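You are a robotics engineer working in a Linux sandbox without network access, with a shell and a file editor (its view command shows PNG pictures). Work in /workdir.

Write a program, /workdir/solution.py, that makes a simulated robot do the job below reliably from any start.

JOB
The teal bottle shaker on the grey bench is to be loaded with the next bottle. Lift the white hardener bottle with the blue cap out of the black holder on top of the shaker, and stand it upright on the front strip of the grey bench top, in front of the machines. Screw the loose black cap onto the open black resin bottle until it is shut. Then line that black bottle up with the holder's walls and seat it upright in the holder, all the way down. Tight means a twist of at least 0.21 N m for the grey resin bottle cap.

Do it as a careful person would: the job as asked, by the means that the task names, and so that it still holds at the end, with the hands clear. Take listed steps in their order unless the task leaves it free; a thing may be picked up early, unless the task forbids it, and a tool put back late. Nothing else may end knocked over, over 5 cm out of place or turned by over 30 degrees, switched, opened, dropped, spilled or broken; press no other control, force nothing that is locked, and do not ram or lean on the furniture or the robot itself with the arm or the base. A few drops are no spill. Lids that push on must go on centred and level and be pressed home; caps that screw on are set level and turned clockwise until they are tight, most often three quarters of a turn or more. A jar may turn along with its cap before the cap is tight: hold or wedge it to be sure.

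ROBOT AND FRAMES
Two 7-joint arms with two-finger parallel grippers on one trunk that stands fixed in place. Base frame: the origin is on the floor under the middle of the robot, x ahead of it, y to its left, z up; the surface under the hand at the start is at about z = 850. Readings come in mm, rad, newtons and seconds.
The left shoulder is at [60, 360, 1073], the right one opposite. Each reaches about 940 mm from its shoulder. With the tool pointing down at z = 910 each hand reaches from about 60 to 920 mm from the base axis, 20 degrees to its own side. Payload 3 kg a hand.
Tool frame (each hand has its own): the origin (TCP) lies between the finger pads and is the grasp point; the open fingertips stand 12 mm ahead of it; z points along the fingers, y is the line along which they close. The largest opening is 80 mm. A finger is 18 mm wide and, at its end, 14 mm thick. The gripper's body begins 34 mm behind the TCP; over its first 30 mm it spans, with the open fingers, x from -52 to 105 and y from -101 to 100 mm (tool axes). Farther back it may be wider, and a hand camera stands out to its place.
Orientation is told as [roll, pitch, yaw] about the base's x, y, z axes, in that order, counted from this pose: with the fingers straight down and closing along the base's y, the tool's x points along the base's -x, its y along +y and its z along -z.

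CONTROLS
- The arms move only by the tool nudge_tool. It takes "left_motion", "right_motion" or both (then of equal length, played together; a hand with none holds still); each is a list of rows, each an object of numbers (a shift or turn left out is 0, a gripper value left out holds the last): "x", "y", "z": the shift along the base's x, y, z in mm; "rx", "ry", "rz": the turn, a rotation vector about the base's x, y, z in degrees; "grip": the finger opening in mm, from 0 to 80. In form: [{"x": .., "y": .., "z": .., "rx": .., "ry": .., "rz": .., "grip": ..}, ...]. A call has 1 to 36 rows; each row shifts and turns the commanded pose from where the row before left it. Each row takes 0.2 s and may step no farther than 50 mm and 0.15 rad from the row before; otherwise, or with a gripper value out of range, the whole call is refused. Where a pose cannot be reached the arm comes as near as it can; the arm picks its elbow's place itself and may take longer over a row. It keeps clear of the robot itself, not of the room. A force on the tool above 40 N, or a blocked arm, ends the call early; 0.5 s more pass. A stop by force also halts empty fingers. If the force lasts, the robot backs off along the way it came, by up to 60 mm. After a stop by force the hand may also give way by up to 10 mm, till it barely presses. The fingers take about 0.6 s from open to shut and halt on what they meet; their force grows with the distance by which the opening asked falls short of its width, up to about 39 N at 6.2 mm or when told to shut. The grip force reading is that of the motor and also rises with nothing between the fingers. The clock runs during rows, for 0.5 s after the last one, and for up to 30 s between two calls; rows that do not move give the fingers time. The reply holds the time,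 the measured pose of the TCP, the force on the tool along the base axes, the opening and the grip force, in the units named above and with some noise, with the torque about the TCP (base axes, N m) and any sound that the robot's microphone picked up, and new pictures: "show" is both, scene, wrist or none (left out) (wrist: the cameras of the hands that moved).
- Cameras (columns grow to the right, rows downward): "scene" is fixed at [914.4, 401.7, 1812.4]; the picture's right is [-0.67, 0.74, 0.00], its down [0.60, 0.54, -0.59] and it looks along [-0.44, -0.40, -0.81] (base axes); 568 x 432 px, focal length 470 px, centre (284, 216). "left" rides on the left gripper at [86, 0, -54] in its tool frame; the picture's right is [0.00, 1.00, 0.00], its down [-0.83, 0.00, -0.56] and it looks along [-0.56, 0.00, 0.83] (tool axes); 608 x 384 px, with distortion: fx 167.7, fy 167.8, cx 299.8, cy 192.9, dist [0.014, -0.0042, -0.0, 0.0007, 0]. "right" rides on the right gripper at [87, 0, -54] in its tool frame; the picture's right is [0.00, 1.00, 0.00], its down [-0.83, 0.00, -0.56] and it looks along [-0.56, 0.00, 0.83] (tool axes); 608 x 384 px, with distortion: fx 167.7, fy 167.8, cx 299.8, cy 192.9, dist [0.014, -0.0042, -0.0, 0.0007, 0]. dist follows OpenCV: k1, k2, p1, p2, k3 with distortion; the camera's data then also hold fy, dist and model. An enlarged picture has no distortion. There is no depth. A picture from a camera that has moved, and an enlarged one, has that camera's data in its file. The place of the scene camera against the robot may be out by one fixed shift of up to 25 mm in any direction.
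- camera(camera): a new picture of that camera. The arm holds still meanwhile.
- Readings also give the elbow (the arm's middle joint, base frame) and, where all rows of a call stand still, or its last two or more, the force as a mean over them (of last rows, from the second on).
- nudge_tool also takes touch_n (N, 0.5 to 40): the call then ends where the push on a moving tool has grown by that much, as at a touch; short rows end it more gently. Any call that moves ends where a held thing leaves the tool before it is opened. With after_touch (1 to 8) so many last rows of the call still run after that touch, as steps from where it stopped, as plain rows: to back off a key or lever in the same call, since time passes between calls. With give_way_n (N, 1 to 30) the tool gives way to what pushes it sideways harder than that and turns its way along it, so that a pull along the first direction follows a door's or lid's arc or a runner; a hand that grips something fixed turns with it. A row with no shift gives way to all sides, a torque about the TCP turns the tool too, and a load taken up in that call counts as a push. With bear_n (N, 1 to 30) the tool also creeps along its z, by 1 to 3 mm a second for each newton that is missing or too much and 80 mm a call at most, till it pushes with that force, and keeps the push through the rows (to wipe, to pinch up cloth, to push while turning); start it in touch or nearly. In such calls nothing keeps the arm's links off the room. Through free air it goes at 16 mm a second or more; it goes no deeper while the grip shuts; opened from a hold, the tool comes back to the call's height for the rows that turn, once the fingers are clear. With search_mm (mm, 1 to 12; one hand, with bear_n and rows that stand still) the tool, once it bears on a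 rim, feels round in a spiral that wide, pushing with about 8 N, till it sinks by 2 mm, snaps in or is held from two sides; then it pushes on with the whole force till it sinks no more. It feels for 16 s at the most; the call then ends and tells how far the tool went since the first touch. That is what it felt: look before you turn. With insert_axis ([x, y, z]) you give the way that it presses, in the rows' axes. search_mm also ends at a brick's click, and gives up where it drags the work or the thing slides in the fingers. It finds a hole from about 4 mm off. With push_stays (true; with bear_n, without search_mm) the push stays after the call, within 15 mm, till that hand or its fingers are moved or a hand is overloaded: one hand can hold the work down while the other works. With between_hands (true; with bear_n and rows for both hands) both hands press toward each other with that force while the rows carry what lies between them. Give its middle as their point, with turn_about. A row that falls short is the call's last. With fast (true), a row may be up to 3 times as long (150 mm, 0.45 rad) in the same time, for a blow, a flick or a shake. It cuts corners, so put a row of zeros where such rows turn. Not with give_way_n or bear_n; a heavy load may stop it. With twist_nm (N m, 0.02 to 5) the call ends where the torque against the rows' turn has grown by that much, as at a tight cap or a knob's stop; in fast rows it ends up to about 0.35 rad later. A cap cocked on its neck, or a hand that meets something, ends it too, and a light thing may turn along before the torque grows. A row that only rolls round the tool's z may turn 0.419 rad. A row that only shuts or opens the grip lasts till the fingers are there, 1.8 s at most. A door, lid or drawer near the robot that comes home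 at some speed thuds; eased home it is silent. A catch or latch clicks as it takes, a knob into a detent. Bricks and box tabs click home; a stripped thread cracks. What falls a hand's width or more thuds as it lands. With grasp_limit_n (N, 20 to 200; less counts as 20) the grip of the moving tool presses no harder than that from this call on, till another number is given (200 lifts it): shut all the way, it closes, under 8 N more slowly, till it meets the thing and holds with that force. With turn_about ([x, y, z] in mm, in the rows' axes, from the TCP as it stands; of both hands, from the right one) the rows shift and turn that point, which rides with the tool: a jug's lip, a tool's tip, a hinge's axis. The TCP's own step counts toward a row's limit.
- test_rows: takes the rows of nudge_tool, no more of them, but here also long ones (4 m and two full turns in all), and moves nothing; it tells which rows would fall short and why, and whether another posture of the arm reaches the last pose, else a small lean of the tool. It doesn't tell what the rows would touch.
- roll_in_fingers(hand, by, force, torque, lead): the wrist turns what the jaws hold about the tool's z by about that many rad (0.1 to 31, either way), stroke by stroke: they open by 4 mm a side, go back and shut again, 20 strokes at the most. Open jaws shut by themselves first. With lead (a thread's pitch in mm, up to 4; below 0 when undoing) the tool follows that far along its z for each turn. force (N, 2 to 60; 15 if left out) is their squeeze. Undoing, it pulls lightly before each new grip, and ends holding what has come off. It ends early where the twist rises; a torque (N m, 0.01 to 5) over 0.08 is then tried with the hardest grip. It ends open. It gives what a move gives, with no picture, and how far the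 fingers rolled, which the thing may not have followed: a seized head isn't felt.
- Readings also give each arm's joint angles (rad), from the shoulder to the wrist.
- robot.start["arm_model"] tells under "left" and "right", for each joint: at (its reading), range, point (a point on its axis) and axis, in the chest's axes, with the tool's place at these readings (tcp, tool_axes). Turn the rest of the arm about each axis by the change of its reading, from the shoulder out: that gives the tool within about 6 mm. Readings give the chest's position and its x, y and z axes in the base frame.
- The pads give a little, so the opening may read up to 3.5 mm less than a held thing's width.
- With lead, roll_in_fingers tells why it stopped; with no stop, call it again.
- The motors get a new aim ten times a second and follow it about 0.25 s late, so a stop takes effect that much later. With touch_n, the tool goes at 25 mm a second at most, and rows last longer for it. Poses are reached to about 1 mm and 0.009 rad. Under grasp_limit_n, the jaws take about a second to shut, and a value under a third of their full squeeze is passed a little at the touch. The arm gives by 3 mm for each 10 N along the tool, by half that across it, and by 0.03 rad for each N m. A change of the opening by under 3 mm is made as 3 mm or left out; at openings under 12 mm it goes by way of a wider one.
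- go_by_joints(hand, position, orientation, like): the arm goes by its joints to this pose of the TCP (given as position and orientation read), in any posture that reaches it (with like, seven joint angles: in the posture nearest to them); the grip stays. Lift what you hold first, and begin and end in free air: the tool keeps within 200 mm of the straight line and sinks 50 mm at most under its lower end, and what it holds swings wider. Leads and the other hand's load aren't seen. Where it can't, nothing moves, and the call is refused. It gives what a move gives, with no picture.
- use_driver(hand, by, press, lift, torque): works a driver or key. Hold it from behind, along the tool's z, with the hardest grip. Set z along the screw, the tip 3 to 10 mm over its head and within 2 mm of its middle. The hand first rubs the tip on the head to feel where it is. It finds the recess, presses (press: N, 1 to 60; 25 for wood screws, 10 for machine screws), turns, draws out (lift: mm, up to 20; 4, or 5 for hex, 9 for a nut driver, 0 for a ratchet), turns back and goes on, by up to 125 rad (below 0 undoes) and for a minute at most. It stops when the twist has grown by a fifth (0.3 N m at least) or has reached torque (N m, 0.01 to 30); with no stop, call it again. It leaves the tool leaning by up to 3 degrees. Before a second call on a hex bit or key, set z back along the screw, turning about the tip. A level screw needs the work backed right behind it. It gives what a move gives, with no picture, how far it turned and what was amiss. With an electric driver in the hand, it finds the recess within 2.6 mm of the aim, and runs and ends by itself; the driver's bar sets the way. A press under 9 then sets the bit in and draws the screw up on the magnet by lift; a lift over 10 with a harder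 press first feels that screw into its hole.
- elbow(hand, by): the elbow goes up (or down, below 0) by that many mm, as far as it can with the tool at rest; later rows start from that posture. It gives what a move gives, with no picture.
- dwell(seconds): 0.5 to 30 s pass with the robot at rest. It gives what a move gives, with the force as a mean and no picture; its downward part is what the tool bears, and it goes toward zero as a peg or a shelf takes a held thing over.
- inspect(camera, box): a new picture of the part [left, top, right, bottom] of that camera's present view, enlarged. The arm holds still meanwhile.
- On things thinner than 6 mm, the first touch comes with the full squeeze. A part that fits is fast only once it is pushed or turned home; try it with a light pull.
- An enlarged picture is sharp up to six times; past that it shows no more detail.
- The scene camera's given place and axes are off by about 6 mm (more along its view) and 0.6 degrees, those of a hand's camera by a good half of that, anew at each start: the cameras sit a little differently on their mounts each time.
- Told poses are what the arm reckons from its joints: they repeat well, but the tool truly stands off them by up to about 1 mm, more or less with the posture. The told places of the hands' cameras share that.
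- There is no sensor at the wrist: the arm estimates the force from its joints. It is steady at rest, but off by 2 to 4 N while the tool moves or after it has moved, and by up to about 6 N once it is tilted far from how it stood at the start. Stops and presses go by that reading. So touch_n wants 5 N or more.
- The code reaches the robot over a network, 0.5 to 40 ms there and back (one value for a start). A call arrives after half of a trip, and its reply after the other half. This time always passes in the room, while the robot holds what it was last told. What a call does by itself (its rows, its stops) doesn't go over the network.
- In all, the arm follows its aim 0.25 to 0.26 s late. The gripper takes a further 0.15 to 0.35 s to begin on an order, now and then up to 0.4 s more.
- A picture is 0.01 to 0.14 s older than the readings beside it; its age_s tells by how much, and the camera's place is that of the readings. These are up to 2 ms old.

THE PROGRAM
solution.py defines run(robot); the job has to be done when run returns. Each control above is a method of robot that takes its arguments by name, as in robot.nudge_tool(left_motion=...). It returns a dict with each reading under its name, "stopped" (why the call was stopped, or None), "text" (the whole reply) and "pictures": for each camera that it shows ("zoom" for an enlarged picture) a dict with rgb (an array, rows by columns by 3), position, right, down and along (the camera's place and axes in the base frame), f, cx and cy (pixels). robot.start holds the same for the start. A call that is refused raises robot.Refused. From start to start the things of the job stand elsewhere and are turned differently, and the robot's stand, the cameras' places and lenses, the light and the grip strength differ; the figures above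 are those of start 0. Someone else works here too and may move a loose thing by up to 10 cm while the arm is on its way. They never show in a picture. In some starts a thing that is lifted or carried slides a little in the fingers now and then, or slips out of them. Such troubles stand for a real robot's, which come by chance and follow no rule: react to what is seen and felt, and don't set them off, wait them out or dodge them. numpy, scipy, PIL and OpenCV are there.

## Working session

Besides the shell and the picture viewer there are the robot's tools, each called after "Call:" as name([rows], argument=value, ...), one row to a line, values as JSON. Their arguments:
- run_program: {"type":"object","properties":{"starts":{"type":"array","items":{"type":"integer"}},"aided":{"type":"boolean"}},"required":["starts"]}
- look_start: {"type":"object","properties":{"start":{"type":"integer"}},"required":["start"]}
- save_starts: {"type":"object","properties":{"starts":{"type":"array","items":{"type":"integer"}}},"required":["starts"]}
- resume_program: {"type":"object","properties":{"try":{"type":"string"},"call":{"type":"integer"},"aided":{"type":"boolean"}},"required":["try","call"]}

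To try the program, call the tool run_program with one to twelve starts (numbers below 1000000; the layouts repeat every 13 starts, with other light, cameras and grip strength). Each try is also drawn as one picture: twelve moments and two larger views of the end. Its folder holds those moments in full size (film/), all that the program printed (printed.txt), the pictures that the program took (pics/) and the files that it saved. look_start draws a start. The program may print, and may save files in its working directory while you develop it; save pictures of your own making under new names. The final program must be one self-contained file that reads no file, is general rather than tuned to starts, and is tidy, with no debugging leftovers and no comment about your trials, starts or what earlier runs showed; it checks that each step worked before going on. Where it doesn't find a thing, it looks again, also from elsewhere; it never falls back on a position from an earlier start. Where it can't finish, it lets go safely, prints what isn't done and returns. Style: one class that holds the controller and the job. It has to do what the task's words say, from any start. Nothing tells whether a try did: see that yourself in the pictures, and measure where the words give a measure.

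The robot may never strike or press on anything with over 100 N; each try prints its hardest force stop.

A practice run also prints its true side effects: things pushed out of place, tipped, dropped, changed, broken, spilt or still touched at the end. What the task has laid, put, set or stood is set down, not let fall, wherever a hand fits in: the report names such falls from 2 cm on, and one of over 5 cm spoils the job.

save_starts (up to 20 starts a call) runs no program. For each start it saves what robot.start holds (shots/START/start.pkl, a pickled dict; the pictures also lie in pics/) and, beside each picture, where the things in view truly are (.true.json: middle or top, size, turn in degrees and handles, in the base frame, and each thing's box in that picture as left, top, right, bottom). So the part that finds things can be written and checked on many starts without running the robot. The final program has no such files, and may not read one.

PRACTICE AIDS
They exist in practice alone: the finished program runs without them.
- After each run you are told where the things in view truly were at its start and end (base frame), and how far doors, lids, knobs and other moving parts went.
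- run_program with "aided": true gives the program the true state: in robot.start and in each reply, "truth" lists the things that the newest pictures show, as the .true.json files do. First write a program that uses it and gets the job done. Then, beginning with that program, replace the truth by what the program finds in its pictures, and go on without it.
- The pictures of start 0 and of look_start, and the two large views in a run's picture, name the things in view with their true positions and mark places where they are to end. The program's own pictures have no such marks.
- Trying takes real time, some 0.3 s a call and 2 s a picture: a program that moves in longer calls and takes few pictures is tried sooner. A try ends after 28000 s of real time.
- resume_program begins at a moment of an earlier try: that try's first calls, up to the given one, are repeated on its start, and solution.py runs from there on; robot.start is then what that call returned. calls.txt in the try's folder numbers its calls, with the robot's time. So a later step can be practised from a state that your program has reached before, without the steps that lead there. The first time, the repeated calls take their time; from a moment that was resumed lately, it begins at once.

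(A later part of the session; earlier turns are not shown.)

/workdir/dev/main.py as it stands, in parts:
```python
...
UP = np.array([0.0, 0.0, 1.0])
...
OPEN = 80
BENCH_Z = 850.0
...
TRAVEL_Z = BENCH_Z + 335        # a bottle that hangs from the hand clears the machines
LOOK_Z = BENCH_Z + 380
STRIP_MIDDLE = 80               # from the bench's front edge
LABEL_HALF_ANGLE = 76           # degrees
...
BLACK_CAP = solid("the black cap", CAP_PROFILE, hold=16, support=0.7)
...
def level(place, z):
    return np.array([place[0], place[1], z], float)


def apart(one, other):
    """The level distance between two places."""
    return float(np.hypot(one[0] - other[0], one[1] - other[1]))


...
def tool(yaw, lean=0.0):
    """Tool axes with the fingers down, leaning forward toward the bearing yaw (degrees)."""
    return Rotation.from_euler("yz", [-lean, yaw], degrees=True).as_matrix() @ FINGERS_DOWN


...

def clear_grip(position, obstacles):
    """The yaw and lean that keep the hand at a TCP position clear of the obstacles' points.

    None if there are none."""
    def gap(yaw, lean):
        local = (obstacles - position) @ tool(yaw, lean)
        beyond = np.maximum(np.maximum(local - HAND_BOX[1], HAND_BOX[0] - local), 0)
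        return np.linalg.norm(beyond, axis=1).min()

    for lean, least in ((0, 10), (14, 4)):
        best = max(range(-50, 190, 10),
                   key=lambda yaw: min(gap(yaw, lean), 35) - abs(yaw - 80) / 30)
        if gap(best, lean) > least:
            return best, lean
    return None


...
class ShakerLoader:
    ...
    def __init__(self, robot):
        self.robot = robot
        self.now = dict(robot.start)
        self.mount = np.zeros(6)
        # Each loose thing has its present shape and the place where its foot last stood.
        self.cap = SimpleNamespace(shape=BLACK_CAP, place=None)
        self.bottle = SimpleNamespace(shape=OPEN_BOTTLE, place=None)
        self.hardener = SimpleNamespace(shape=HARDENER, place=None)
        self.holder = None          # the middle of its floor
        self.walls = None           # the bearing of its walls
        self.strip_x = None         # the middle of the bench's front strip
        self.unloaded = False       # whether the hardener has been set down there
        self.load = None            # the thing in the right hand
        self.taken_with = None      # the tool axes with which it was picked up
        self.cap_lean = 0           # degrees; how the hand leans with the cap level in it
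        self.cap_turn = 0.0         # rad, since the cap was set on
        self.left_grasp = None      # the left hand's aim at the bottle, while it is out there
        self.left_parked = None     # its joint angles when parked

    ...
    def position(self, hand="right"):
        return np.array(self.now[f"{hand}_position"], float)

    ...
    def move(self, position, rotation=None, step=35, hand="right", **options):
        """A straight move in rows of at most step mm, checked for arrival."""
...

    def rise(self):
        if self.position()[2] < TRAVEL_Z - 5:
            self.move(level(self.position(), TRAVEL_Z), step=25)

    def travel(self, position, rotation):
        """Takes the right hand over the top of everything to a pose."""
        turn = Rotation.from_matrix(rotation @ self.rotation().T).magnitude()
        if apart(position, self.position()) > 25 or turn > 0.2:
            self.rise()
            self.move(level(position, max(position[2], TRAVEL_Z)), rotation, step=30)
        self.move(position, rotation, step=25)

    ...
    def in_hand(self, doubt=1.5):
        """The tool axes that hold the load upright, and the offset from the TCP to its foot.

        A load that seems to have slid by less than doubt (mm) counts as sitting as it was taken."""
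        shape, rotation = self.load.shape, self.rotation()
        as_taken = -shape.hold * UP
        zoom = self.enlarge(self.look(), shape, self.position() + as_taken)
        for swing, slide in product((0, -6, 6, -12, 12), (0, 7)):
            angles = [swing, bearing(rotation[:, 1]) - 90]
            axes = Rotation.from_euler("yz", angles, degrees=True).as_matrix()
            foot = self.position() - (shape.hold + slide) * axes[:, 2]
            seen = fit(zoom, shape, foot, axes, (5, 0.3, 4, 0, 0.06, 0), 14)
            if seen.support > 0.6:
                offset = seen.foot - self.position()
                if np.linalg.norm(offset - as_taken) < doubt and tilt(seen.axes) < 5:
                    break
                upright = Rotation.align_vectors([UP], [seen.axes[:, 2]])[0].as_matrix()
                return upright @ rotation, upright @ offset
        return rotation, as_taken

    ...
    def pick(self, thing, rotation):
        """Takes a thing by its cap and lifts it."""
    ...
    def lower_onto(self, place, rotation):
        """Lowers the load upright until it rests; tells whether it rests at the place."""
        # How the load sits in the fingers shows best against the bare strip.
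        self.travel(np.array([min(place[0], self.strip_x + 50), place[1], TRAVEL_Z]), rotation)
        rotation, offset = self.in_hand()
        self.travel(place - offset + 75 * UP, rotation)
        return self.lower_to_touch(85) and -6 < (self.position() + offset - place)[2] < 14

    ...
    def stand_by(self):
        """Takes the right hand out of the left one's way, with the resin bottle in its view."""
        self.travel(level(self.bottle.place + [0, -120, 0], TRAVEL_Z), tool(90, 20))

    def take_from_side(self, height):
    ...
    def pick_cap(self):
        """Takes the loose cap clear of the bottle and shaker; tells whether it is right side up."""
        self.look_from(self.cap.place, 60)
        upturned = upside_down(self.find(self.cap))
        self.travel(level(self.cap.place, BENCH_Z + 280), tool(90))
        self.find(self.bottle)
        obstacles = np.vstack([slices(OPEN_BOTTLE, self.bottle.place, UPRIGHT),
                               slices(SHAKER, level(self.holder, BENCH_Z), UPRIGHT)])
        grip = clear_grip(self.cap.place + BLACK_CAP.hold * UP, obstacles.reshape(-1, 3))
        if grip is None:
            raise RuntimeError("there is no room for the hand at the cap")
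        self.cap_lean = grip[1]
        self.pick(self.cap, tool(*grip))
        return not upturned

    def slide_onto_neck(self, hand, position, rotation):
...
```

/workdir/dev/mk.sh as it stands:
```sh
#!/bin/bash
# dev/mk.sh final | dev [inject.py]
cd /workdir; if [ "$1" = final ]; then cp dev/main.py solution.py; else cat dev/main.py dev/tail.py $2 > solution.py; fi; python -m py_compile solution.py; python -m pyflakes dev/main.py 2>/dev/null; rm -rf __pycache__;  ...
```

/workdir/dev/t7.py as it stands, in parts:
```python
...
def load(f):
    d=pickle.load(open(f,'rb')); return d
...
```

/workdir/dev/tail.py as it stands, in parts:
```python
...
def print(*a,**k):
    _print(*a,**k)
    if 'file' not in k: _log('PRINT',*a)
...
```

```bash
cd /workdir && cp dev/main.py dev/main_v2.py && python - <<'E'
p='dev/main.py'; s=open(p).read()
def rep(a,b):
    global s
    assert s.count(a)==1,(a,s.count(a)); s=s.replace(a,b)
rep('''LOOK_Z = BENCH_Z + 380
''','''CAP_TRAVEL_Z = BENCH_Z + 205    # the cap clears the bottles
LOOK_Z = BENCH_Z + 380
''')
rep('''    def rise(self):
        if self.position()[2] < TRAVEL_Z - 5:
            self.move(level(self.position(), TRAVEL_Z), step=25)
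''','''    def travel_z(self):
        return CAP_TRAVEL_Z if self.load is self.cap else TRAVEL_Z

    def rise(self):
        if self.position()[2] < self.travel_z() - 5:
            self.move(level(self.position(), self.travel_z()), step=25)
''')
rep('max(position[2], TRAVEL_Z)), rotation','max(position[2], self.travel_z())), rotation')
rep('''        self.travel(np.array([min(place[0], self.strip_x + 50), place[1], TRAVEL_Z]), rotation)
''','''        over_strip = [min(place[0], self.strip_x + 50), place[1]]
        self.travel(level(over_strip, self.travel_z()), rotation)
''')
rep('''        self.travel(level(self.bottle.place + [0, -120, 0], TRAVEL_Z), tool(90, 20))
''','''        self.travel(level(self.bottle.place + [0, -150, 0], self.travel_z()), tool(135, 15))
''')
rep('product((0, -6, 6, -12, 12), (0, 7))','product((0, -6, 6, -12, 12), (0, 7, 14, 21))')
rep('''def clear_grip(position, obstacles):
    """The yaw and lean that keep the hand at a TCP position clear of the obstacles' points.

    None if there are none."""''','''def clear_grip(position, obstacles, blocked):
    """The yaw and lean that keep the hand at a TCP position clear of the obstacles' points.

    Yaws near the blocked ones are left out. None if no way is clear."""''')
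rep('''    for lean, least in ((0, 10), (14, 4)):
        best = max(range(-50, 190, 10),
                   key=lambda yaw: min(gap(yaw, lean), 35) - abs(yaw - 80) / 30)
        if gap(best, lean) > least:
            return best, lean
    return None
''','''    yaws = [yaw for yaw in range(-50, 190, 10) if all(abs(yaw - other) > 35 for other in blocked)]
    for lean, least in ((0, 10), (14, 4)):
        clear = [yaw for yaw in yaws if gap(yaw, lean) > least]
        if clear:
            return max(clear, key=lambda yaw: min(gap(yaw, lean), 35) - abs(yaw - 80) / 30), lean
    return None
''')
rep('''        grip = clear_grip(self.cap.place + BLACK_CAP.hold * UP, obstacles.reshape(-1, 3))
        if grip is None:
            raise RuntimeError("there is no room for the hand at the cap")
        self.cap_lean = grip[1]
        self.pick(self.cap, tool(*grip))
        return not upturned
''','''        blocked = [yaw for place, yaw in self.vain_reaches if apart(place, self.cap.place) < 10]
        grip = clear_grip(self.cap.place + BLACK_CAP.hold * UP, obstacles.reshape(-1, 3), blocked)
        if grip is None:
            raise RuntimeError("there is no room for the hand at the cap")
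        yaw, self.cap_lean = grip
        place = self.cap.place
        try:
            self.pick(self.cap, tool(yaw, self.cap_lean))
        except RuntimeError:
            if self.now["stopped"] and self.now["right_grip_width"] > OPEN - 3:
                self.vain_reaches.append((place, yaw))
            raise
        return not upturned
''')
rep('''        self.cap_turn = 0.0         # rad''','''        self.vain_reaches = []      # (place, yaw) at which something blocked the hand at the cap
        self.cap_turn = 0.0         # rad''')
open(p,'w').write(s)
E
python - <<'E'
import pickle
s=pickle.load(open('/workdir/shots/0/start.pkl','rb')); print('stopped' in s)
E
(cat dev/inj_drop.py; echo "WHO=['cap']; WHEN=(2.8,6); STOP=False") > /tmp/i.py; dev/mk.sh dev /tmp/i.py
```

```text
True
967 solution.py
```

Call:
run_program(starts=[330,334,336,329,338,339,340,345], aided=true)

```text
start 330: the program ran to its end; ended at 316 s after 202 calls; force stops 0; side effects: none; picture: runs/021_start330/film.png
truly, at the start (base frame, mm): hardener bottle middle [792.0, -234.0, 1020.0], turned -165.0 degrees; resin bench front edge top [560.0, 310.0, 850.0], turned -90.0 degrees; grey resin bottle middle [554.0, -168.0, 934.0], turned 165.0 degrees; bottle shaker holder well top [790.0, -240.0, 946.0], turned -90.0 degrees; hardener bottle cap middle [792.0, -234.0, 1087.0], turned -165.0 degrees; grey resin bottle cap middle [550.0, -300.0, 860.0], turned 90.0 degrees; stirring stick middle [697.0, -510.0, 920.0], turned 90.0 degrees; ultrasonic cleaner lid middle [804.0, 80.0, 1005.0], turned to -0.0 degrees (shut 0.0, open 95.0); mixing cup middle [570.0, -580.0, 893.0], turned -110.0 degrees; sooty hot end middle [570.0, 100.0, 873.0],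 turned -90.0 degrees; stirrer pot middle [680.0, -510.0, 890.0], turned 90.0 degrees; bottle shaker mix button middle [695.0, -225.0, 898.0], slid to -0.0 (shut 0.0, open 3.0); sooty hot end middle [570.0, 30.0, 873.0], turned -90.0 degrees; bottle shaker plug middle [740.0, -395.0, 882.0], turned 90.0 degrees; bottle shaker holder middle [790.0, -240.0, 960.0], slid to -0.0 (shut -8.0, open 8.0); ultrasonic cleaner power switch middle [723.0, 150.0, 902.0], turned to -7.0 degrees (shut -7.0, open 7.0)
truly, at the end (base frame, mm): hardener bottle middle [564.0, 190.0, 924.0], turned -127.0 degrees; resin bench front edge top [560.0, 310.0, 850.0], turned -90.0 degrees; grey resin bottle middle [790.0, -240.0, 1030.0], turned -178.0 degrees; hardener bottle cap middle [564.0, 190.0, 991.0], turned -127.0 degrees; sooty hot end middle [570.0, 100.0, 873.0], turned -90.0 degrees; ultrasonic cleaner lid middle [804.0, 80.0, 1005.0], turned to -0.0 degrees (shut 0.0, open 95.0); sooty hot end middle [570.0, 30.0, 873.0], turned -90.0 degrees; ultrasonic cleaner power switch middle [723.0, 150.0, 902.0], turned to -7.0 degrees (shut -7.0, open 7.0); ultrasonic cleaner clean button middle [724.0, 105.0, 898.0], slid to -0.0 (shut 0.0, open 3.0); curing chamber door middle [712.0, 416.0, 1044.0], turned to 0.0 degrees (shut 0.0, open 110.0); washed resin castle middle [560.0, 360.0, 882.0], turned -90.0 degrees
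truly, parts that move: ultrasonic cleaner lid turns from 0 (shut) to 95 (open) degrees: -0 at the start, -0 to -0 on the way, -0 at the end; bottle shaker mix button slides from 0 (shut) to 3 (open) mm: -0 at the start, -0 to -0 on the way, -0 at the end; bottle shaker holder slides from -8 (shut) to 8 (open) mm: -0 at the start, -0.6 to -0 on the way, -0.6 at the end; ultrasonic cleaner power switch turns from -7 (shut) to 7 (open) degrees: -7 at the start, -7 to -7 on the way, -7 at the end; bottle shaker power switch turns from -7 (shut) to 7 (open) degrees: -7 at the start, -7 to -7 on the way, -7 at the end; vacuum pot power switch turns from -7 (shut) to 7 (open) degrees: -7 at the start, -7 to -7 on the way, -7 at the end; ultrasonic cleaner clean button slides from 0 (shut) to 3 (open) mm: -0 at the start, -0 to -0 on the way, -0 at the end; curing chamber door turns from 0 (shut) to 110 (open) degrees: 0 at the start, 0 to 0 on the way, 0 at the end
INJ drop cap 3.8 shut_bottle>take_from_side>stand_by>travel
Could not screw the cap onto the resin bottle: the black cap slipped out of the fingers
The shaker is loaded.

start 334: the program ran to its end; ended at 261 s after 175 calls; force stops 0; side effects: none; picture: runs/021_start334/film.png
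truly, at the start (base frame, mm): hardener bottle middle [740.0, -190.0, 1020.0], turned 90.0 degrees; resin bench front edge top [510.0, 360.0, 850.0], turned -90.0 degrees; grey resin bottle middle [514.0, -119.0, 934.0], turned 30.0 degrees; hardener bottle cap middle [740.0, -190.0, 1087.0], turned 90.0 degrees; stirring stick middle [646.0, -460.0, 920.0], turned 90.0 degrees; ultrasonic cleaner lid middle [754.0, 130.0, 1005.0], turned to -0.0 degrees (shut 0.0, open 95.0); stirrer pot middle [630.0, -460.0, 890.0], turned 90.0 degrees; bottle shaker plug middle [690.0, -345.0, 882.0], turned 90.0 degrees; mixing cup middle [520.0, -530.0, 893.0], turned -110.0 degrees; vacuum pot power switch middle [725.0, -495.0, 905.0], turned to -7.0 degrees (shut -7.0, open 7.0); sooty hot end middle [520.0, 80.0, 873.0], turned -90.0 degrees; ultrasonic cleaner clean button middle [674.0, 155.0, 898.0], slid to -0.0 (shut 0.0, open 3.0); bottle shaker holder middle [740.0, -190.0, 960.0], slid to -0.0 (shut -8.0, open 8.0); vacuum pot lid middle [838.0, -590.0, 1074.0], turned to -0.0 degrees (shut 0.0, open 100.0); sooty hot end middle [520.0, 150.0, 873.0], turned -90.0 degrees; ultrasonic cleaner power switch middle [674.0, 200.0, 902.0], turned to -7.0 degrees (shut -7.0, open 7.0)
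truly, at the end (base frame, mm): hardener bottle middle [510.0, 236.0, 924.0], turned 129.0 degrees; resin bench front edge top [510.0, 360.0, 850.0], turned -90.0 degrees; grey resin bottle middle [739.0, -192.0, 1030.0], turned 1.0 degrees; hardener bottle cap middle [510.0, 236.0, 991.0], turned 129.0 degrees; sooty hot end middle [520.0, 150.0, 873.0], turned -90.0 degrees; ultrasonic cleaner lid middle [754.0, 130.0, 1005.0], turned to -0.0 degrees (shut 0.0, open 95.0); sooty hot end middle [520.0, 80.0, 873.0], turned -90.0 degrees; ultrasonic cleaner power switch middle [674.0, 200.0, 902.0], turned to -7.0 degrees (shut -7.0, open 7.0); ultrasonic cleaner clean button middle [674.0, 155.0, 898.0], slid to -0.0 (shut 0.0, open 3.0); curing chamber door middle [662.0, 466.0, 1044.0], turned to 0.0 degrees (shut 0.0, open 110.0); washed resin rabbit middle [514.0, 510.0, 882.0], turned -90.0 degrees; washed resin castle middle [510.0, 410.0, 882.0], turned -90.0 degrees
truly, parts that move: ultrasonic cleaner lid turns from 0 (shut) to 95 (open) degrees: -0 at the start, -0 to -0 on the way, -0 at the end; vacuum pot power switch turns from -7 (shut) to 7 (open) degrees: -7 at the start, -7 to -7 on the way, -7 at the end; ultrasonic cleaner clean button slides from 0 (shut) to 3 (open) mm: -0 at the start, -0 to -0 on the way, -0 at the end; bottle shaker holder slides from -8 (shut) to 8 (open) mm: -0 at the start, -0 to -0 on the way, 0 at the end; vacuum pot lid turns from 0 (shut) to 100 (open) degrees: -0 at the start, -0 to -0 on the way, -0 at the end; ultrasonic cleaner power switch turns from -7 (shut) to 7 (open) degrees: -7 at the start, -7 to -7 on the way, -7 at the end; bottle shaker mix button slides from 0 (shut) to 3 (open) mm: -0 at the start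, -0 to -0 on the way, -0 at the end; vacuum pot valve turns from 0 (shut) to 90 (open) degrees: 0 at the start, 0 to 0 on the way, 0 at the end
INJ drop cap 5.0 shut_bottle>take_from_side>stand_by>travel
Could not screw the cap onto the resin bottle: the black cap slipped out of the fingers
The shaker is loaded.

start 336: the program ran to its end; ended at 254 s after 175 calls; force stops 0; side effects: none; picture: runs/021_start336/film.png
truly, at the start (base frame, mm): hardener bottle middle [835.0, -236.0, 1020.0], turned 173.0 degrees; resin bench front edge top [610.0, 310.0, 850.0], turned -90.0 degrees; grey resin bottle middle [608.0, -156.0, 934.0], turned -88.0 degrees; hardener bottle cap middle [835.0, -236.0, 1087.0], turned 173.0 degrees; sooty hot end middle [620.0, 100.0, 873.0], turned -90.0 degrees; curing chamber door middle [762.0, 416.0, 1044.0], turned to 0.0 degrees (shut 0.0, open 110.0); grey resin bottle cap middle [600.0, -300.0, 860.0], turned 90.0 degrees; ultrasonic cleaner lid middle [854.0, 80.0, 1005.0], turned to -0.0 degrees (shut 0.0, open 95.0); sooty hot end middle [620.0, 30.0, 873.0], turned -90.0 degrees; ultrasonic cleaner power switch middle [774.0, 150.0, 902.0], turned to -7.0 degrees (shut -7.0, open 7.0); ultrasonic cleaner clean button middle [774.0, 105.0, 898.0], slid to -0.0 (shut 0.0, open 3.0); bottle shaker mix button middle [745.0, -225.0, 898.0], slid to -0.0 (shut 0.0, open 3.0); bottle shaker holder middle [840.0, -240.0, 960.0], slid to -0.0 (shut -8.0, open 8.0); stirring stick middle [746.0, -510.0, 920.0], turned 90.0 degrees; washed resin castle middle [610.0, 360.0, 882.0], turned -90.0 degrees; bottle shaker power switch middle [745.0, -185.0, 902.0], turned to -7.0 degrees (shut -7.0, open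 7.0)
truly, at the end (base frame, mm): hardener bottle middle [611.0, 188.0, 924.0], turned -152.0 degrees; resin bench front edge top [610.0, 310.0, 850.0], turned -90.0 degrees; grey resin bottle middle [841.0, -242.0, 1030.0], turned -89.0 degrees; bottle shaker holder well top [840.0, -240.0, 946.0], turned -90.0 degrees; hardener bottle cap middle [611.0, 188.0, 991.0], turned -152.0 degrees; sooty hot end middle [620.0, 100.0, 873.0], turned -90.0 degrees; sooty hot end middle [620.0, 30.0, 873.0], turned -90.0 degrees; ultrasonic cleaner lid middle [854.0, 80.0, 1005.0], turned to -0.0 degrees (shut 0.0, open 95.0); ultrasonic cleaner clean button middle [774.0, 105.0, 898.0], slid to -0.0 (shut 0.0, open 3.0); ultrasonic cleaner power switch middle [774.0, 150.0, 902.0], turned to -7.0 degrees (shut -7.0, open 7.0); curing chamber door middle [762.0, 416.0, 1044.0], turned to 0.0 degrees (shut 0.0, open 110.0)
truly, parts that move: curing chamber door turns from 0 (shut) to 110 (open) degrees: 0 at the start, 0 to 0 on the way, 0 at the end; ultrasonic cleaner lid turns from 0 (shut) to 95 (open) degrees: -0 at the start, -0 to -0 on the way, -0 at the end; ultrasonic cleaner power switch turns from -7 (shut) to 7 (open) degrees: -7 at the start, -7 to -7 on the way, -7 at the end; ultrasonic cleaner clean button slides from 0 (shut) to 3 (open) mm: -0 at the start, -0 to -0 on the way, -0 at the end; bottle shaker mix button slides from 0 (shut) to 3 (open) mm: -0 at the start, -0 to -0 on the way, -0 at the end; bottle shaker holder slides from -8 (shut) to 8 (open) mm: -0 at the start, -0 to -0 on the way, 0 at the end; bottle shaker power switch turns from -7 (shut) to 7 (open) degrees: -7 at the start, -7 to -7 on the way, -7 at the end; vacuum pot power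 switch turns from -7 (shut) to 7 (open) degrees: -7 at the start, -7 to -7 on the way, -7 at the end
INJ drop cap 3.2 shut_bottle>take_from_side>stand_by>travel
Could not screw the cap onto the resin bottle: the black cap slipped out of the fingers
The shaker is loaded.

start 329: the program ran to its end; ended at 184 s after 174 calls; force stops 0; side effects: grey resin/cap tipped; picture: runs/021_start329/film.png
truly, at the start (base frame, mm): hardener bottle middle [790.0, -190.0, 1020.0], turned 90.0 degrees; resin bench front edge top [560.0, 360.0, 850.0], turned -90.0 degrees; grey resin bottle middle [564.0, -86.0, 934.0], turned -156.0 degrees; hardener bottle cap middle [790.0, -190.0, 1087.0], turned 90.0 degrees; sooty hot end middle [570.0, 150.0, 873.0], turned -90.0 degrees; grey resin bottle cap middle [550.0, -250.0, 860.0], turned 90.0 degrees; ultrasonic cleaner lid middle [804.0, 130.0, 1005.0], turned to -0.0 degrees (shut 0.0, open 95.0); sooty hot end middle [570.0, 80.0, 873.0], turned -90.0 degrees; stirring stick middle [696.0, -460.0, 920.0], turned 90.0 degrees; ultrasonic cleaner power switch middle [724.0, 200.0, 902.0], turned to -7.0 degrees (shut -7.0, open 7.0); ultrasonic cleaner clean button middle [724.0, 155.0, 898.0], slid to -0.0 (shut 0.0, open 3.0); bottle shaker mix button middle [695.0, -175.0, 898.0], slid to -0.0 (shut 0.0, open 3.0); bottle shaker holder middle [790.0, -190.0, 960.0], slid to -0.0 (shut -8.0, open 8.0); bottle shaker plug middle [740.0, -345.0, 882.0], turned 90.0 degrees; stirrer pot middle [680.0, -460.0, 890.0], turned 90.0 degrees; mixing cup middle [570.0, -530.0, 893.0], turned -110.0 degrees
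truly, at the end (base frame, mm): hardener bottle middle [560.0, 239.0, 924.0], turned 127.0 degrees; resin bench front edge top [560.0, 360.0, 850.0], turned -90.0 degrees; grey resin bottle middle [564.0, -86.0, 934.0], turned -156.0 degrees; grey resin bottle cap middle [522.0, -184.0, 870.0], turned -145.0 degrees; bottle shaker mix button middle [695.0, -175.0, 898.0], slid to -0.0 (shut 0.0, open 3.0); bottle shaker power switch middle [695.0, -135.0, 902.0], turned to -7.0 degrees (shut -7.0, open 7.0); bottle shaker holder middle [790.0, -190.0, 960.0], slid to -0.1 (shut -8.0, open 8.0); bottle shaker plug middle [740.0, -345.0, 882.0], turned 90.0 degrees; bottle shaker middle [790.0, -190.0, 892.0], turned -90.0 degrees; stirring stick middle [696.0, -460.0, 920.0], turned 90.0 degrees; washed resin rabbit middle [564.0, 510.0, 882.0], turned -90.0 degrees
truly, parts that move: ultrasonic cleaner lid turns from 0 (shut) to 95 (open) degrees: -0 at the start, -0 to -0 on the way, -0 at the end; ultrasonic cleaner power switch turns from -7 (shut) to 7 (open) degrees: -7 at the start, -7 to -7 on the way, -7 at the end; ultrasonic cleaner clean button slides from 0 (shut) to 3 (open) mm: -0 at the start, -0 to -0 on the way, -0 at the end; bottle shaker mix button slides from 0 (shut) to 3 (open) mm: -0 at the start, -0 to -0 on the way, -0 at the end; bottle shaker holder slides from -8 (shut) to 8 (open) mm: -0 at the start, -0.1 to -0 on the way, -0.1 at the end; bottle shaker power switch turns from -7 (shut) to 7 (open) degrees: -7 at the start, -7 to -7 on the way, -7 at the end; vacuum pot power switch turns from -7 (shut) to 7 (open) degrees: -7 at the start, -7 to -7 on the way, -7 at the end; curing chamber door turns from 0 (shut) to 110 (open) degrees: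 0 at the start, 0 to 0 on the way, 0 at the end
INJ drop cap 4.8 shut_bottle>take_from_side>stand_by>travel
Could not screw the cap onto the resin bottle: the black cap slipped out of the fingers
Could not screw the cap onto the resin bottle: the black cap is nowhere to be seen standing upright
Could not screw the cap onto the resin bottle: the black cap is nowhere to be seen standing upright
Could not screw the cap onto the resin bottle: the black cap is nowhere to be seen standing upright
Could not screw the cap onto the resin bottle: the black cap is nowhere to be seen standing upright
Not done: screw the cap onto the resin bottle; seat the resin bottle in the holder; see that the hardener still stands on the strip

start 338: the program ran to its end; ended at 324 s after 200 calls; force stops 0; side effects: none; picture: runs/021_start338/film.png
truly, at the start (base frame, mm): hardener bottle middle [789.0, -198.0, 1020.0], turned -97.0 degrees; resin bench front edge top [560.0, 360.0, 850.0], turned -90.0 degrees; grey resin bottle middle [589.0, -120.0, 934.0], turned 54.0 degrees; hardener bottle cap middle [789.0, -198.0, 1087.0], turned -97.0 degrees; stirring stick middle [696.0, -460.0, 920.0], turned 90.0 degrees; mixing cup middle [570.0, -530.0, 893.0], turned -110.0 degrees; stirrer pot middle [680.0, -460.0, 890.0], turned 90.0 degrees; bottle shaker plug middle [740.0, -345.0, 882.0], turned 90.0 degrees; ultrasonic cleaner lid middle [804.0, 130.0, 1005.0], turned to -0.0 degrees (shut 0.0, open 95.0); vacuum pot power switch middle [775.0, -495.0, 905.0], turned to -7.0 degrees (shut -7.0, open 7.0); sooty hot end middle [570.0, 150.0, 873.0], turned -90.0 degrees; curing chamber door middle [712.0, 466.0, 1044.0], turned to 0.0 degrees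 (shut 0.0, open 110.0); grey resin bottle cap middle [550.0, -250.0, 860.0], turned 90.0 degrees; vacuum pot lid middle [888.0, -590.0, 1074.0], turned to -0.0 degrees (shut 0.0, open 100.0); mixing cup middle [570.0, -620.0, 893.0], turned -82.0 degrees; ultrasonic cleaner power switch middle [724.0, 200.0, 902.0], turned to -7.0 degrees (shut -7.0, open 7.0)
truly, at the end (base frame, mm): hardener bottle middle [559.0, 236.0, 924.0], turned -59.0 degrees; resin bench front edge top [560.0, 360.0, 850.0], turned -90.0 degrees; grey resin bottle middle [789.0, -189.0, 1030.0], turned 92.0 degrees; hardener bottle cap middle [559.0, 236.0, 991.0], turned -59.0 degrees; sooty hot end middle [570.0, 150.0, 873.0], turned -90.0 degrees; sooty hot end middle [570.0, 80.0, 873.0], turned -90.0 degrees; ultrasonic cleaner lid middle [804.0, 130.0, 1005.0], turned to -0.0 degrees (shut 0.0, open 95.0); ultrasonic cleaner clean button middle [724.0, 155.0, 898.0], slid to -0.0 (shut 0.0, open 3.0); ultrasonic cleaner power switch middle [724.0, 200.0, 902.0], turned to -7.0 degrees (shut -7.0, open 7.0); curing chamber door middle [712.0, 466.0, 1044.0], turned to 0.0 degrees (shut 0.0, open 110.0); washed resin rabbit middle [564.0, 510.0, 882.0], turned -90.0 degrees
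truly, parts that move: ultrasonic cleaner lid turns from 0 (shut) to 95 (open) degrees: -0 at the start, -0 to -0 on the way, -0 at the end; vacuum pot power switch turns from -7 (shut) to 7 (open) degrees: -7 at the start, -7 to -7 on the way, -7 at the end; curing chamber door turns from 0 (shut) to 110 (open) degrees: 0 at the start, 0 to 0 on the way, 0 at the end; vacuum pot lid turns from 0 (shut) to 100 (open) degrees: -0 at the start, -0 to -0 on the way, -0 at the end; ultrasonic cleaner power switch turns from -7 (shut) to 7 (open) degrees: -7 at the start, -7 to -7 on the way, -7 at the end; bottle shaker holder slides from -8 (shut) to 8 (open) mm: -0 at the start, -0 to -0 on the way, -0 at the end; vacuum pot valve turns from 0 (shut) to 90 (open) degrees: 0 at the start, 0 to 0 on the way, 0 at the end; bottle shaker mix button slides from 0 (shut) to 3 (open) mm: -0 at the start, -0 to -0 on the way, -0 at the end
INJ drop cap 5.0 shut_bottle>take_from_side>stand_by>travel
Could not screw the cap onto the resin bottle: the black cap slipped out of the fingers
The shaker is loaded.

start 339: the program ran to its end; ended at 304 s after 207 calls; force stops 0; side effects: none; picture: runs/021_start339/film.png
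truly, at the start (base frame, mm): hardener bottle middle [840.0, -190.0, 1020.0], turned 90.0 degrees; resin bench front edge top [610.0, 360.0, 850.0], turned -90.0 degrees; grey resin bottle middle [631.0, -104.0, 934.0], turned 169.0 degrees; ultrasonic cleaner lid middle [854.0, 130.0, 1005.0], turned to -0.0 degrees (shut 0.0, open 95.0); curing chamber door middle [762.0, 466.0, 1044.0], turned to 0.0 degrees (shut 0.0, open 110.0); hardener bottle cap middle [840.0, -190.0, 1087.0], turned 90.0 degrees; ultrasonic cleaner power switch middle [773.0, 200.0, 902.0], turned to -7.0 degrees (shut -7.0, open 7.0); ultrasonic cleaner clean button middle [774.0, 155.0, 898.0], slid to -0.0 (shut 0.0, open 3.0); sooty hot end middle [620.0, 150.0, 873.0], turned -90.0 degrees; grey resin bottle cap middle [600.0, -250.0, 860.0], turned 90.0 degrees; sooty hot end middle [620.0, 80.0, 873.0], turned -90.0 degrees; washed resin castle middle [610.0, 410.0, 882.0], turned -90.0 degrees; bottle shaker mix button middle [745.0, -175.0, 898.0], slid to -0.0 (shut 0.0, open 3.0); bottle shaker power switch middle [745.0, -135.0, 902.0], turned to -7.0 degrees (shut -7.0, open 7.0)
truly, at the end (base frame, mm): hardener bottle middle [613.0, 238.0, 924.0], turned 125.0 degrees; resin bench front edge top [610.0, 360.0, 850.0], turned -90.0 degrees; grey resin bottle middle [630.0, -105.0, 934.0], turned 172.0 degrees; grey resin bottle cap middle [626.0, -102.0, 1022.0], turned 18.0 degrees; bottle shaker power switch middle [745.0, -135.0, 902.0], turned to -7.0 degrees (shut -7.0, open 7.0); bottle shaker mix button middle [745.0, -175.0, 898.0], slid to -0.0 (shut 0.0, open 3.0); hardener bottle cap middle [613.0, 238.0, 991.0], turned 125.0 degrees; bottle shaker holder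 middle [840.0, -190.0, 960.0], slid to -0.0 (shut -8.0, open 8.0); sooty hot end middle [620.0, 80.0, 873.0], turned -90.0 degrees; ultrasonic cleaner lid middle [854.0, 130.0, 1005.0], turned to -0.0 degrees (shut 0.0, open 95.0); sooty hot end middle [620.0, 150.0, 873.0], turned -90.0 degrees; bottle shaker middle [840.0, -190.0, 892.0], turned -90.0 degrees; ultrasonic cleaner clean button middle [774.0, 155.0, 898.0], slid to -0.0 (shut 0.0, open 3.0)
truly, parts that move: ultrasonic cleaner lid turns from 0 (shut) to 95 (open) degrees: -0 at the start, -0 to -0 on the way, -0 at the end; curing chamber door turns from 0 (shut) to 110 (open) degrees: 0 at the start, 0 to 0 on the way, 0 at the end; ultrasonic cleaner power switch turns from -7 (shut) to 7 (open) degrees: -7 at the start, -7 to -7 on the way, -7 at the end; ultrasonic cleaner clean button slides from 0 (shut) to 3 (open) mm: -0 at the start, -0 to -0 on the way, -0 at the end; bottle shaker mix button slides from 0 (shut) to 3 (open) mm: -0 at the start, -0 to -0 on the way, -0 at the end; bottle shaker power switch turns from -7 (shut) to 7 (open) degrees: -7 at the start, -7 to -7 on the way, -7 at the end; bottle shaker holder slides from -8 (shut) to 8 (open) mm: -0 at the start, -0 to -0 on the way, -0 at the end; vacuum pot power switch turns from -7 (shut) to 7 (open) degrees: -7 at the start, -7 to -7 on the way, -7 at the end
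INJ drop cap 4.5 shut_bottle>take_from_side>stand_by>travel
Could not screw the cap onto the resin bottle: the black cap slipped out of the fingers
Could not screw the cap onto the resin bottle: the left hand did not get the cap onto the neck
Could not screw the cap onto the resin bottle: the black cap is nowhere to be seen standing upright
Could not screw the cap onto the resin bottle: the black cap is nowhere to be seen standing upright
Could not screw the cap onto the resin bottle: the black cap is nowhere to be seen standing upright
Not done: screw the cap onto the resin bottle; seat the resin bottle in the holder; see that the hardener still stands on the strip

start 340: the program ran to its end; ended at 315 s after 195 calls; force stops 0; side effects: none; picture: runs/021_start340/film.png
truly, at the start (base frame, mm): hardener bottle middle [790.0, -190.0, 1020.0], turned 90.0 degrees; resin bench front edge top [560.0, 360.0, 850.0], turned -90.0 degrees; grey resin bottle middle [565.0, -104.0, 934.0], turned -26.0 degrees; sooty hot end middle [570.0, 150.0, 873.0], turned -90.0 degrees; sooty hot end middle [570.0, 80.0, 873.0], turned -90.0 degrees; ultrasonic cleaner lid middle [804.0, 130.0, 1005.0], turned to -0.0 degrees (shut 0.0, open 95.0); ultrasonic cleaner power switch middle [723.0, 200.0, 902.0], turned to -7.0 degrees (shut -7.0, open 7.0); ultrasonic cleaner clean button middle [724.0, 155.0, 898.0], slid to -0.0 (shut 0.0, open 3.0); grey resin bottle cap middle [550.0, -250.0, 860.0], turned 90.0 degrees; hardener bottle cap middle [790.0, -190.0, 1087.0], turned 90.0 degrees; curing chamber door middle [712.0, 466.0, 1044.0], turned to 0.0 degrees (shut 0.0, open 110.0); washed resin castle middle [560.0, 410.0, 882.0], turned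 -90.0 degrees; bottle shaker mix button middle [695.0, -175.0, 898.0], slid to -0.0 (shut 0.0, open 3.0); bottle shaker power switch middle [695.0, -135.0, 902.0], turned to -7.0 degrees (shut -7.0, open 7.0); stirring stick middle [696.0, -460.0, 920.0], turned 90.0 degrees; mixing cup middle [570.0, -530.0, 893.0], turned -110.0 degrees
truly, at the end (base frame, mm): hardener bottle middle [560.0, 237.0, 924.0], turned 127.0 degrees; resin bench front edge top [560.0, 360.0, 850.0], turned -90.0 degrees; grey resin bottle middle [789.0, -190.0, 1030.0], turned 1.0 degrees; hardener bottle cap middle [560.0, 237.0, 991.0], turned 127.0 degrees; sooty hot end middle [570.0, 150.0, 873.0], turned -90.0 degrees; sooty hot end middle [570.0, 80.0, 873.0], turned -90.0 degrees; ultrasonic cleaner lid middle [804.0, 130.0, 1005.0], turned to -0.0 degrees (shut 0.0, open 95.0); ultrasonic cleaner clean button middle [724.0, 155.0, 898.0], slid to -0.0 (shut 0.0, open 3.0); ultrasonic cleaner power switch middle [723.0, 200.0, 902.0], turned to -7.0 degrees (shut -7.0, open 7.0); curing chamber door middle [712.0, 466.0, 1044.0], turned to 0.0 degrees (shut 0.0, open 110.0); washed resin rabbit middle [564.0, 510.0, 882.0], turned -90.0 degrees
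truly, parts that move: ultrasonic cleaner lid turns from 0 (shut) to 95 (open) degrees: -0 at the start, -0 to -0 on the way, -0 at the end; ultrasonic cleaner power switch turns from -7 (shut) to 7 (open) degrees: -7 at the start, -7 to -7 on the way, -7 at the end; ultrasonic cleaner clean button slides from 0 (shut) to 3 (open) mm: -0 at the start, -0 to -0 on the way, -0 at the end; curing chamber door turns from 0 (shut) to 110 (open) degrees: 0 at the start, 0 to 0 on the way, 0 at the end; bottle shaker mix button slides from 0 (shut) to 3 (open) mm: -0 at the start, -0 to -0 on the way, -0 at the end; bottle shaker power switch turns from -7 (shut) to 7 (open) degrees: -7 at the start, -7 to -7 on the way, -7 at the end; bottle shaker holder slides from -8 (shut) to 8 (open) mm: -0 at the start, -0 to -0 on the way, -0 at the end; vacuum pot power switch turns from -7 (shut) to 7 (open) degrees: -7 at the start, -7 to -7 on the way, -7 at the end
INJ drop cap 4.6 shut_bottle>take_from_side>stand_by>travel
Could not screw the cap onto the resin bottle: the black cap slipped out of the fingers
The shaker is loaded.

start 345: the program ran to its end; ended at 318 s after 194 calls; force stops 0; side effects: none; picture: runs/021_start345/film.png
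truly, at the start (base frame, mm): hardener bottle middle [740.0, -190.0, 1020.0], turned 90.0 degrees; resin bench front edge top [510.0, 360.0, 850.0], turned -90.0 degrees; grey resin bottle middle [533.0, -105.0, 934.0], turned -131.0 degrees; hardener bottle cap middle [740.0, -190.0, 1087.0], turned 90.0 degrees; ultrasonic cleaner lid middle [754.0, 130.0, 1005.0], turned to -0.0 degrees (shut 0.0, open 95.0); sooty hot end middle [520.0, 150.0, 873.0], turned -90.0 degrees; ultrasonic cleaner power switch middle [674.0, 200.0, 902.0], turned to -7.0 degrees (shut -7.0, open 7.0); ultrasonic cleaner clean button middle [674.0, 155.0, 898.0], slid to -0.0 (shut 0.0, open 3.0); sooty hot end middle [520.0, 80.0, 873.0], turned -90.0 degrees; curing chamber door middle [662.0, 466.0, 1044.0], turned to 0.0 degrees (shut 0.0, open 110.0); bottle shaker holder middle [740.0, -190.0, 960.0], slid to -0.0 (shut -8.0, open 8.0); washed resin castle middle [510.0, 410.0, 882.0], turned -90.0 degrees; stirring stick middle [646.0, -460.0, 920.0], turned 90.0 degrees; bottle shaker mix button middle [645.0, -175.0, 898.0], slid to -0.0 (shut 0.0, open 3.0); bottle shaker plug middle [690.0, -345.0, 882.0], turned 90.0 degrees; bottle shaker power switch middle [645.0, -135.0, 902.0], turned to -7.0 degrees (shut -7.0, open 7.0)
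truly, at the end (base frame, mm): hardener bottle middle [510.0, 236.0, 924.0], turned 129.0 degrees; resin bench front edge top [510.0, 360.0, 850.0], turned -90.0 degrees; grey resin bottle middle [740.0, -190.0, 1030.0], turned -91.0 degrees; hardener bottle cap middle [510.0, 236.0, 991.0], turned 129.0 degrees; sooty hot end middle [520.0, 150.0, 873.0], turned -90.0 degrees; ultrasonic cleaner lid middle [754.0, 130.0, 1005.0], turned to -0.0 degrees (shut 0.0, open 95.0); sooty hot end middle [520.0, 80.0, 873.0], turned -90.0 degrees; ultrasonic cleaner power switch middle [674.0, 200.0, 902.0], turned to -7.0 degrees (shut -7.0, open 7.0); ultrasonic cleaner clean button middle [674.0, 155.0, 898.0], slid to -0.0 (shut 0.0, open 3.0); curing chamber door middle [662.0, 466.0, 1044.0], turned to 0.0 degrees (shut 0.0, open 110.0); washed resin rabbit middle [514.0, 510.0, 882.0], turned -90.0 degrees; washed resin castle middle [510.0, 410.0, 882.0], turned -90.0 degrees
truly, parts that move: ultrasonic cleaner lid turns from 0 (shut) to 95 (open) degrees: -0 at the start, -0 to -0 on the way, -0 at the end; ultrasonic cleaner power switch turns from -7 (shut) to 7 (open) degrees: -7 at the start, -7 to -7 on the way, -7 at the end; ultrasonic cleaner clean button slides from 0 (shut) to 3 (open) mm: -0 at the start, -0 to -0 on the way, -0 at the end; curing chamber door turns from 0 (shut) to 110 (open) degrees: 0 at the start, 0 to 0 on the way, 0 at the end; bottle shaker holder slides from -8 (shut) to 8 (open) mm: -0 at the start, -0 to 0.2 on the way, 0.2 at the end; bottle shaker mix button slides from 0 (shut) to 3 (open) mm: -0 at the start, -0 to -0 on the way, -0 at the end; bottle shaker power switch turns from -7 (shut) to 7 (open) degrees: -7 at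 the start, -7 to -7 on the way, -7 at the end; vacuum pot lid turns from 0 (shut) to 100 (open) degrees: -0 at the start, -0 to -0 on the way, -0 at the end
INJ drop cap 4.0 shut_bottle>take_from_side>stand_by>travel
Could not screw the cap onto the resin bottle: the black cap slipped out of the fingers
The shaker is loaded.
```

```bash
cd /workdir; grep -E 'turn_cap_over|NOW|SLID|lower_to_touch|rolled' runs/021_start339/log.txt | sed -n 3,40p | sed -e 's/the force on the tool changed.*//' | cut -c1-210; for s in 330 338 340 345; do echo == $s; grep -E 'turn_cap_over.*slide|rolled' runs/021_start$s/log.txt | sed -e 's/the force on the tool changed.*//' -e 's/.*slide_onto_neck//' -e 's/.*screw_cap//'| cut -c1-200; done
```

```text
[103 127s] nudge_tool shut_bottle>put_down>lower_onto>lower_to_touch [ 631.5  -98.6 1035. ] w 38.4 ['stopped in row 32 (right hand): 
[110 135s] fit23 shut_bottle>turn_cap_over>take_from_side>find>locate resin bottle [ 496.6 -226.   850.4] d0 [0.1 0.1 0.4] tilt 0.6 sup 0.17 err [-135.8 -121.     0.4] ttilt 0
[111 135s] fit24 shut_bottle>turn_cap_over>take_from_side>find>locate resin bottle [ 632.8 -105.9  850.8] d0 [ 1.4 -0.7  0.8] tilt 0.8 sup 0.60 err [-0.5 -1.2  0.8] ttilt 0
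[117 143s] fit25 shut_bottle>turn_cap_over>take_from_side>confirm>locate resin bottle [ 631.3 -103.6  850.2] d0 [0.8 1.6 0.2] tilt 0.2 sup 0.60 err [-0.2 -0.1  0.2] ttilt 0
[119 149s] NOW grey resin bottle cap [ 629. -106. 1028.] was [ 630. -100. 1028.] tilt 180
[120 150s] NOW grey resin bottle cap [ 630. -104. 1053.] was [ 629. -106. 1028.] tilt 180
[121 151s] NOW grey resin bottle cap [ 614. -103. 1058.] was [ 630. -104. 1053.] tilt 180
[123 156s] NOW grey resin bottle cap [ 630. -106. 1047.] was [ 614. -102. 1057.] tilt 0
[124 158s] NOW grey resin bottle cap [ 630. -106. 1036.] was [ 630. -106. 1047.] tilt 0
[125 159s] NOW grey resin bottle cap [ 630. -105. 1028.] was [ 630. -106. 1036.] tilt 0
[125 159s] nudge_tool shut_bottle>turn_cap_over>slide_onto_neck>lower_to_touch [ 629.8 -254.6 1184.9] w 79.7 ['stopped in row 6 (left hand): 
[126 176s] nudge_tool shut_bottle>turn_cap_over>slide_onto_neck [ 629.6 -254.5 1185.2] w 79.7 ['the left tool went since the first touch: [1.8, 0.7, 0.4]']
[127 193s] NOW grey resin bottle cap [ 627. -103. 1029.] was [ 632. -105. 1028.] tilt 0
[127 193s] nudge_tool shut_bottle>turn_cap_over>slide_onto_neck [ 629.7 -254.6 1185. ] w 79.7 ['the left tool went since the first touch: [-5.4, 1.6, 0.4]']
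[128 194s] NOW grey resin bottle cap [ 627. -105. 1044.] was [ 627. -103. 1029.] tilt 1
[130 196s] NOW grey resin bottle cap [ 630. -105. 1036.] was [ 630. -106. 1047.] tilt 0
[131 198s] NOW grey resin bottle cap [ 630. -105. 1028.] was [ 630. -105. 1036.] tilt 0
[131 198s] nudge_tool shut_bottle>turn_cap_over>slide_onto_neck>lower_to_touch [ 629.8 -254.6 1184.9] w 79.7 ['stopped in row 6 (left hand): 
[132 215s] nudge_tool shut_bottle>turn_cap_over>slide_onto_neck [ 629.6 -254.4 1185.1] w 79.7 ['the left tool went since the first touch: [2.2, 0.4, 0.2]']
[133 232s] NOW grey resin bottle cap [ 627. -103. 1028.] was [ 632. -105. 1028.] tilt 0
[133 232s] nudge_tool shut_bottle>turn_cap_over>slide_onto_neck [ 629.7 -254.6 1185. ] w 79.7 ['the left tool went since the first touch: [-5.4, 1.7, 0.1]']
[135 235s] NOW grey resin bottle cap [ 626. -102. 1022.] was [ 627. -103. 1028.] tilt 25
== 330
>lower_to_touch [ 555.5 -315.2 1185.4] w 79.8 ['stopped in row 6 (left hand): 
 [ 555.4 -315.2 1185.6] w 79.8 ['the left tool went since the first touch: [0.7, -2.0, 0.1]']
 [ 556.4 -167.5 1016.7] w 60.5 ['fingers rolled: 4.206', 'strokes: 4', 'stopped: the twist at the wrist rose to the torque asked for']
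== 338
>lower_to_touch [ 589.1 -270.7 1185.5] w 80.2 ['stopped in row 6 (left hand): 
 [ 588.8 -270.7 1185.7] w 80.2 ['the left tool went since the first touch: [2.6, -0.1, 0.0]']
 [ 588.6 -120.1 1017.2] w 58.9 ['fingers rolled: 4.294', 'strokes: 4', 'stopped: the twist at the wrist rose to the torque asked for']
== 340
>lower_to_touch [ 565.8 -253.8 1185.1] w 79.9 ['stopped in row 6 (left hand): 
 [ 565.6 -253.8 1185.2] w 79.9 ['the left tool went since the first touch: [2.3, 0.1, -0.1]']
 [ 566.5 -101.1 1017.3] w 58.8 ['fingers rolled: 4.206', 'strokes: 4', 'stopped: the twist at the wrist rose to the torque asked for']
== 345
>lower_to_touch [ 531.9 -255.6 1184.2] w 79.8 ['stopped in row 6 (left hand): 
 [ 531.7 -255.5 1184.4] w 79.8 ['the left tool went since the first touch: [2.8, -0.5, 0.4]']
 [ 532.  -255.6 1184.2] w 79.8 ['the left tool went since the first touch: [0.2, -4.7, -13.2]', 'stopped in row 2 (left hand): it sank and bears again, or is held from two sides; the commanded pose is
 [ 531.1 -109.9 1016.5] w 59.8 ['fingers rolled: 4.625', 'strokes: 4', 'stopped: the twist at the wrist rose to the torque asked for']
```

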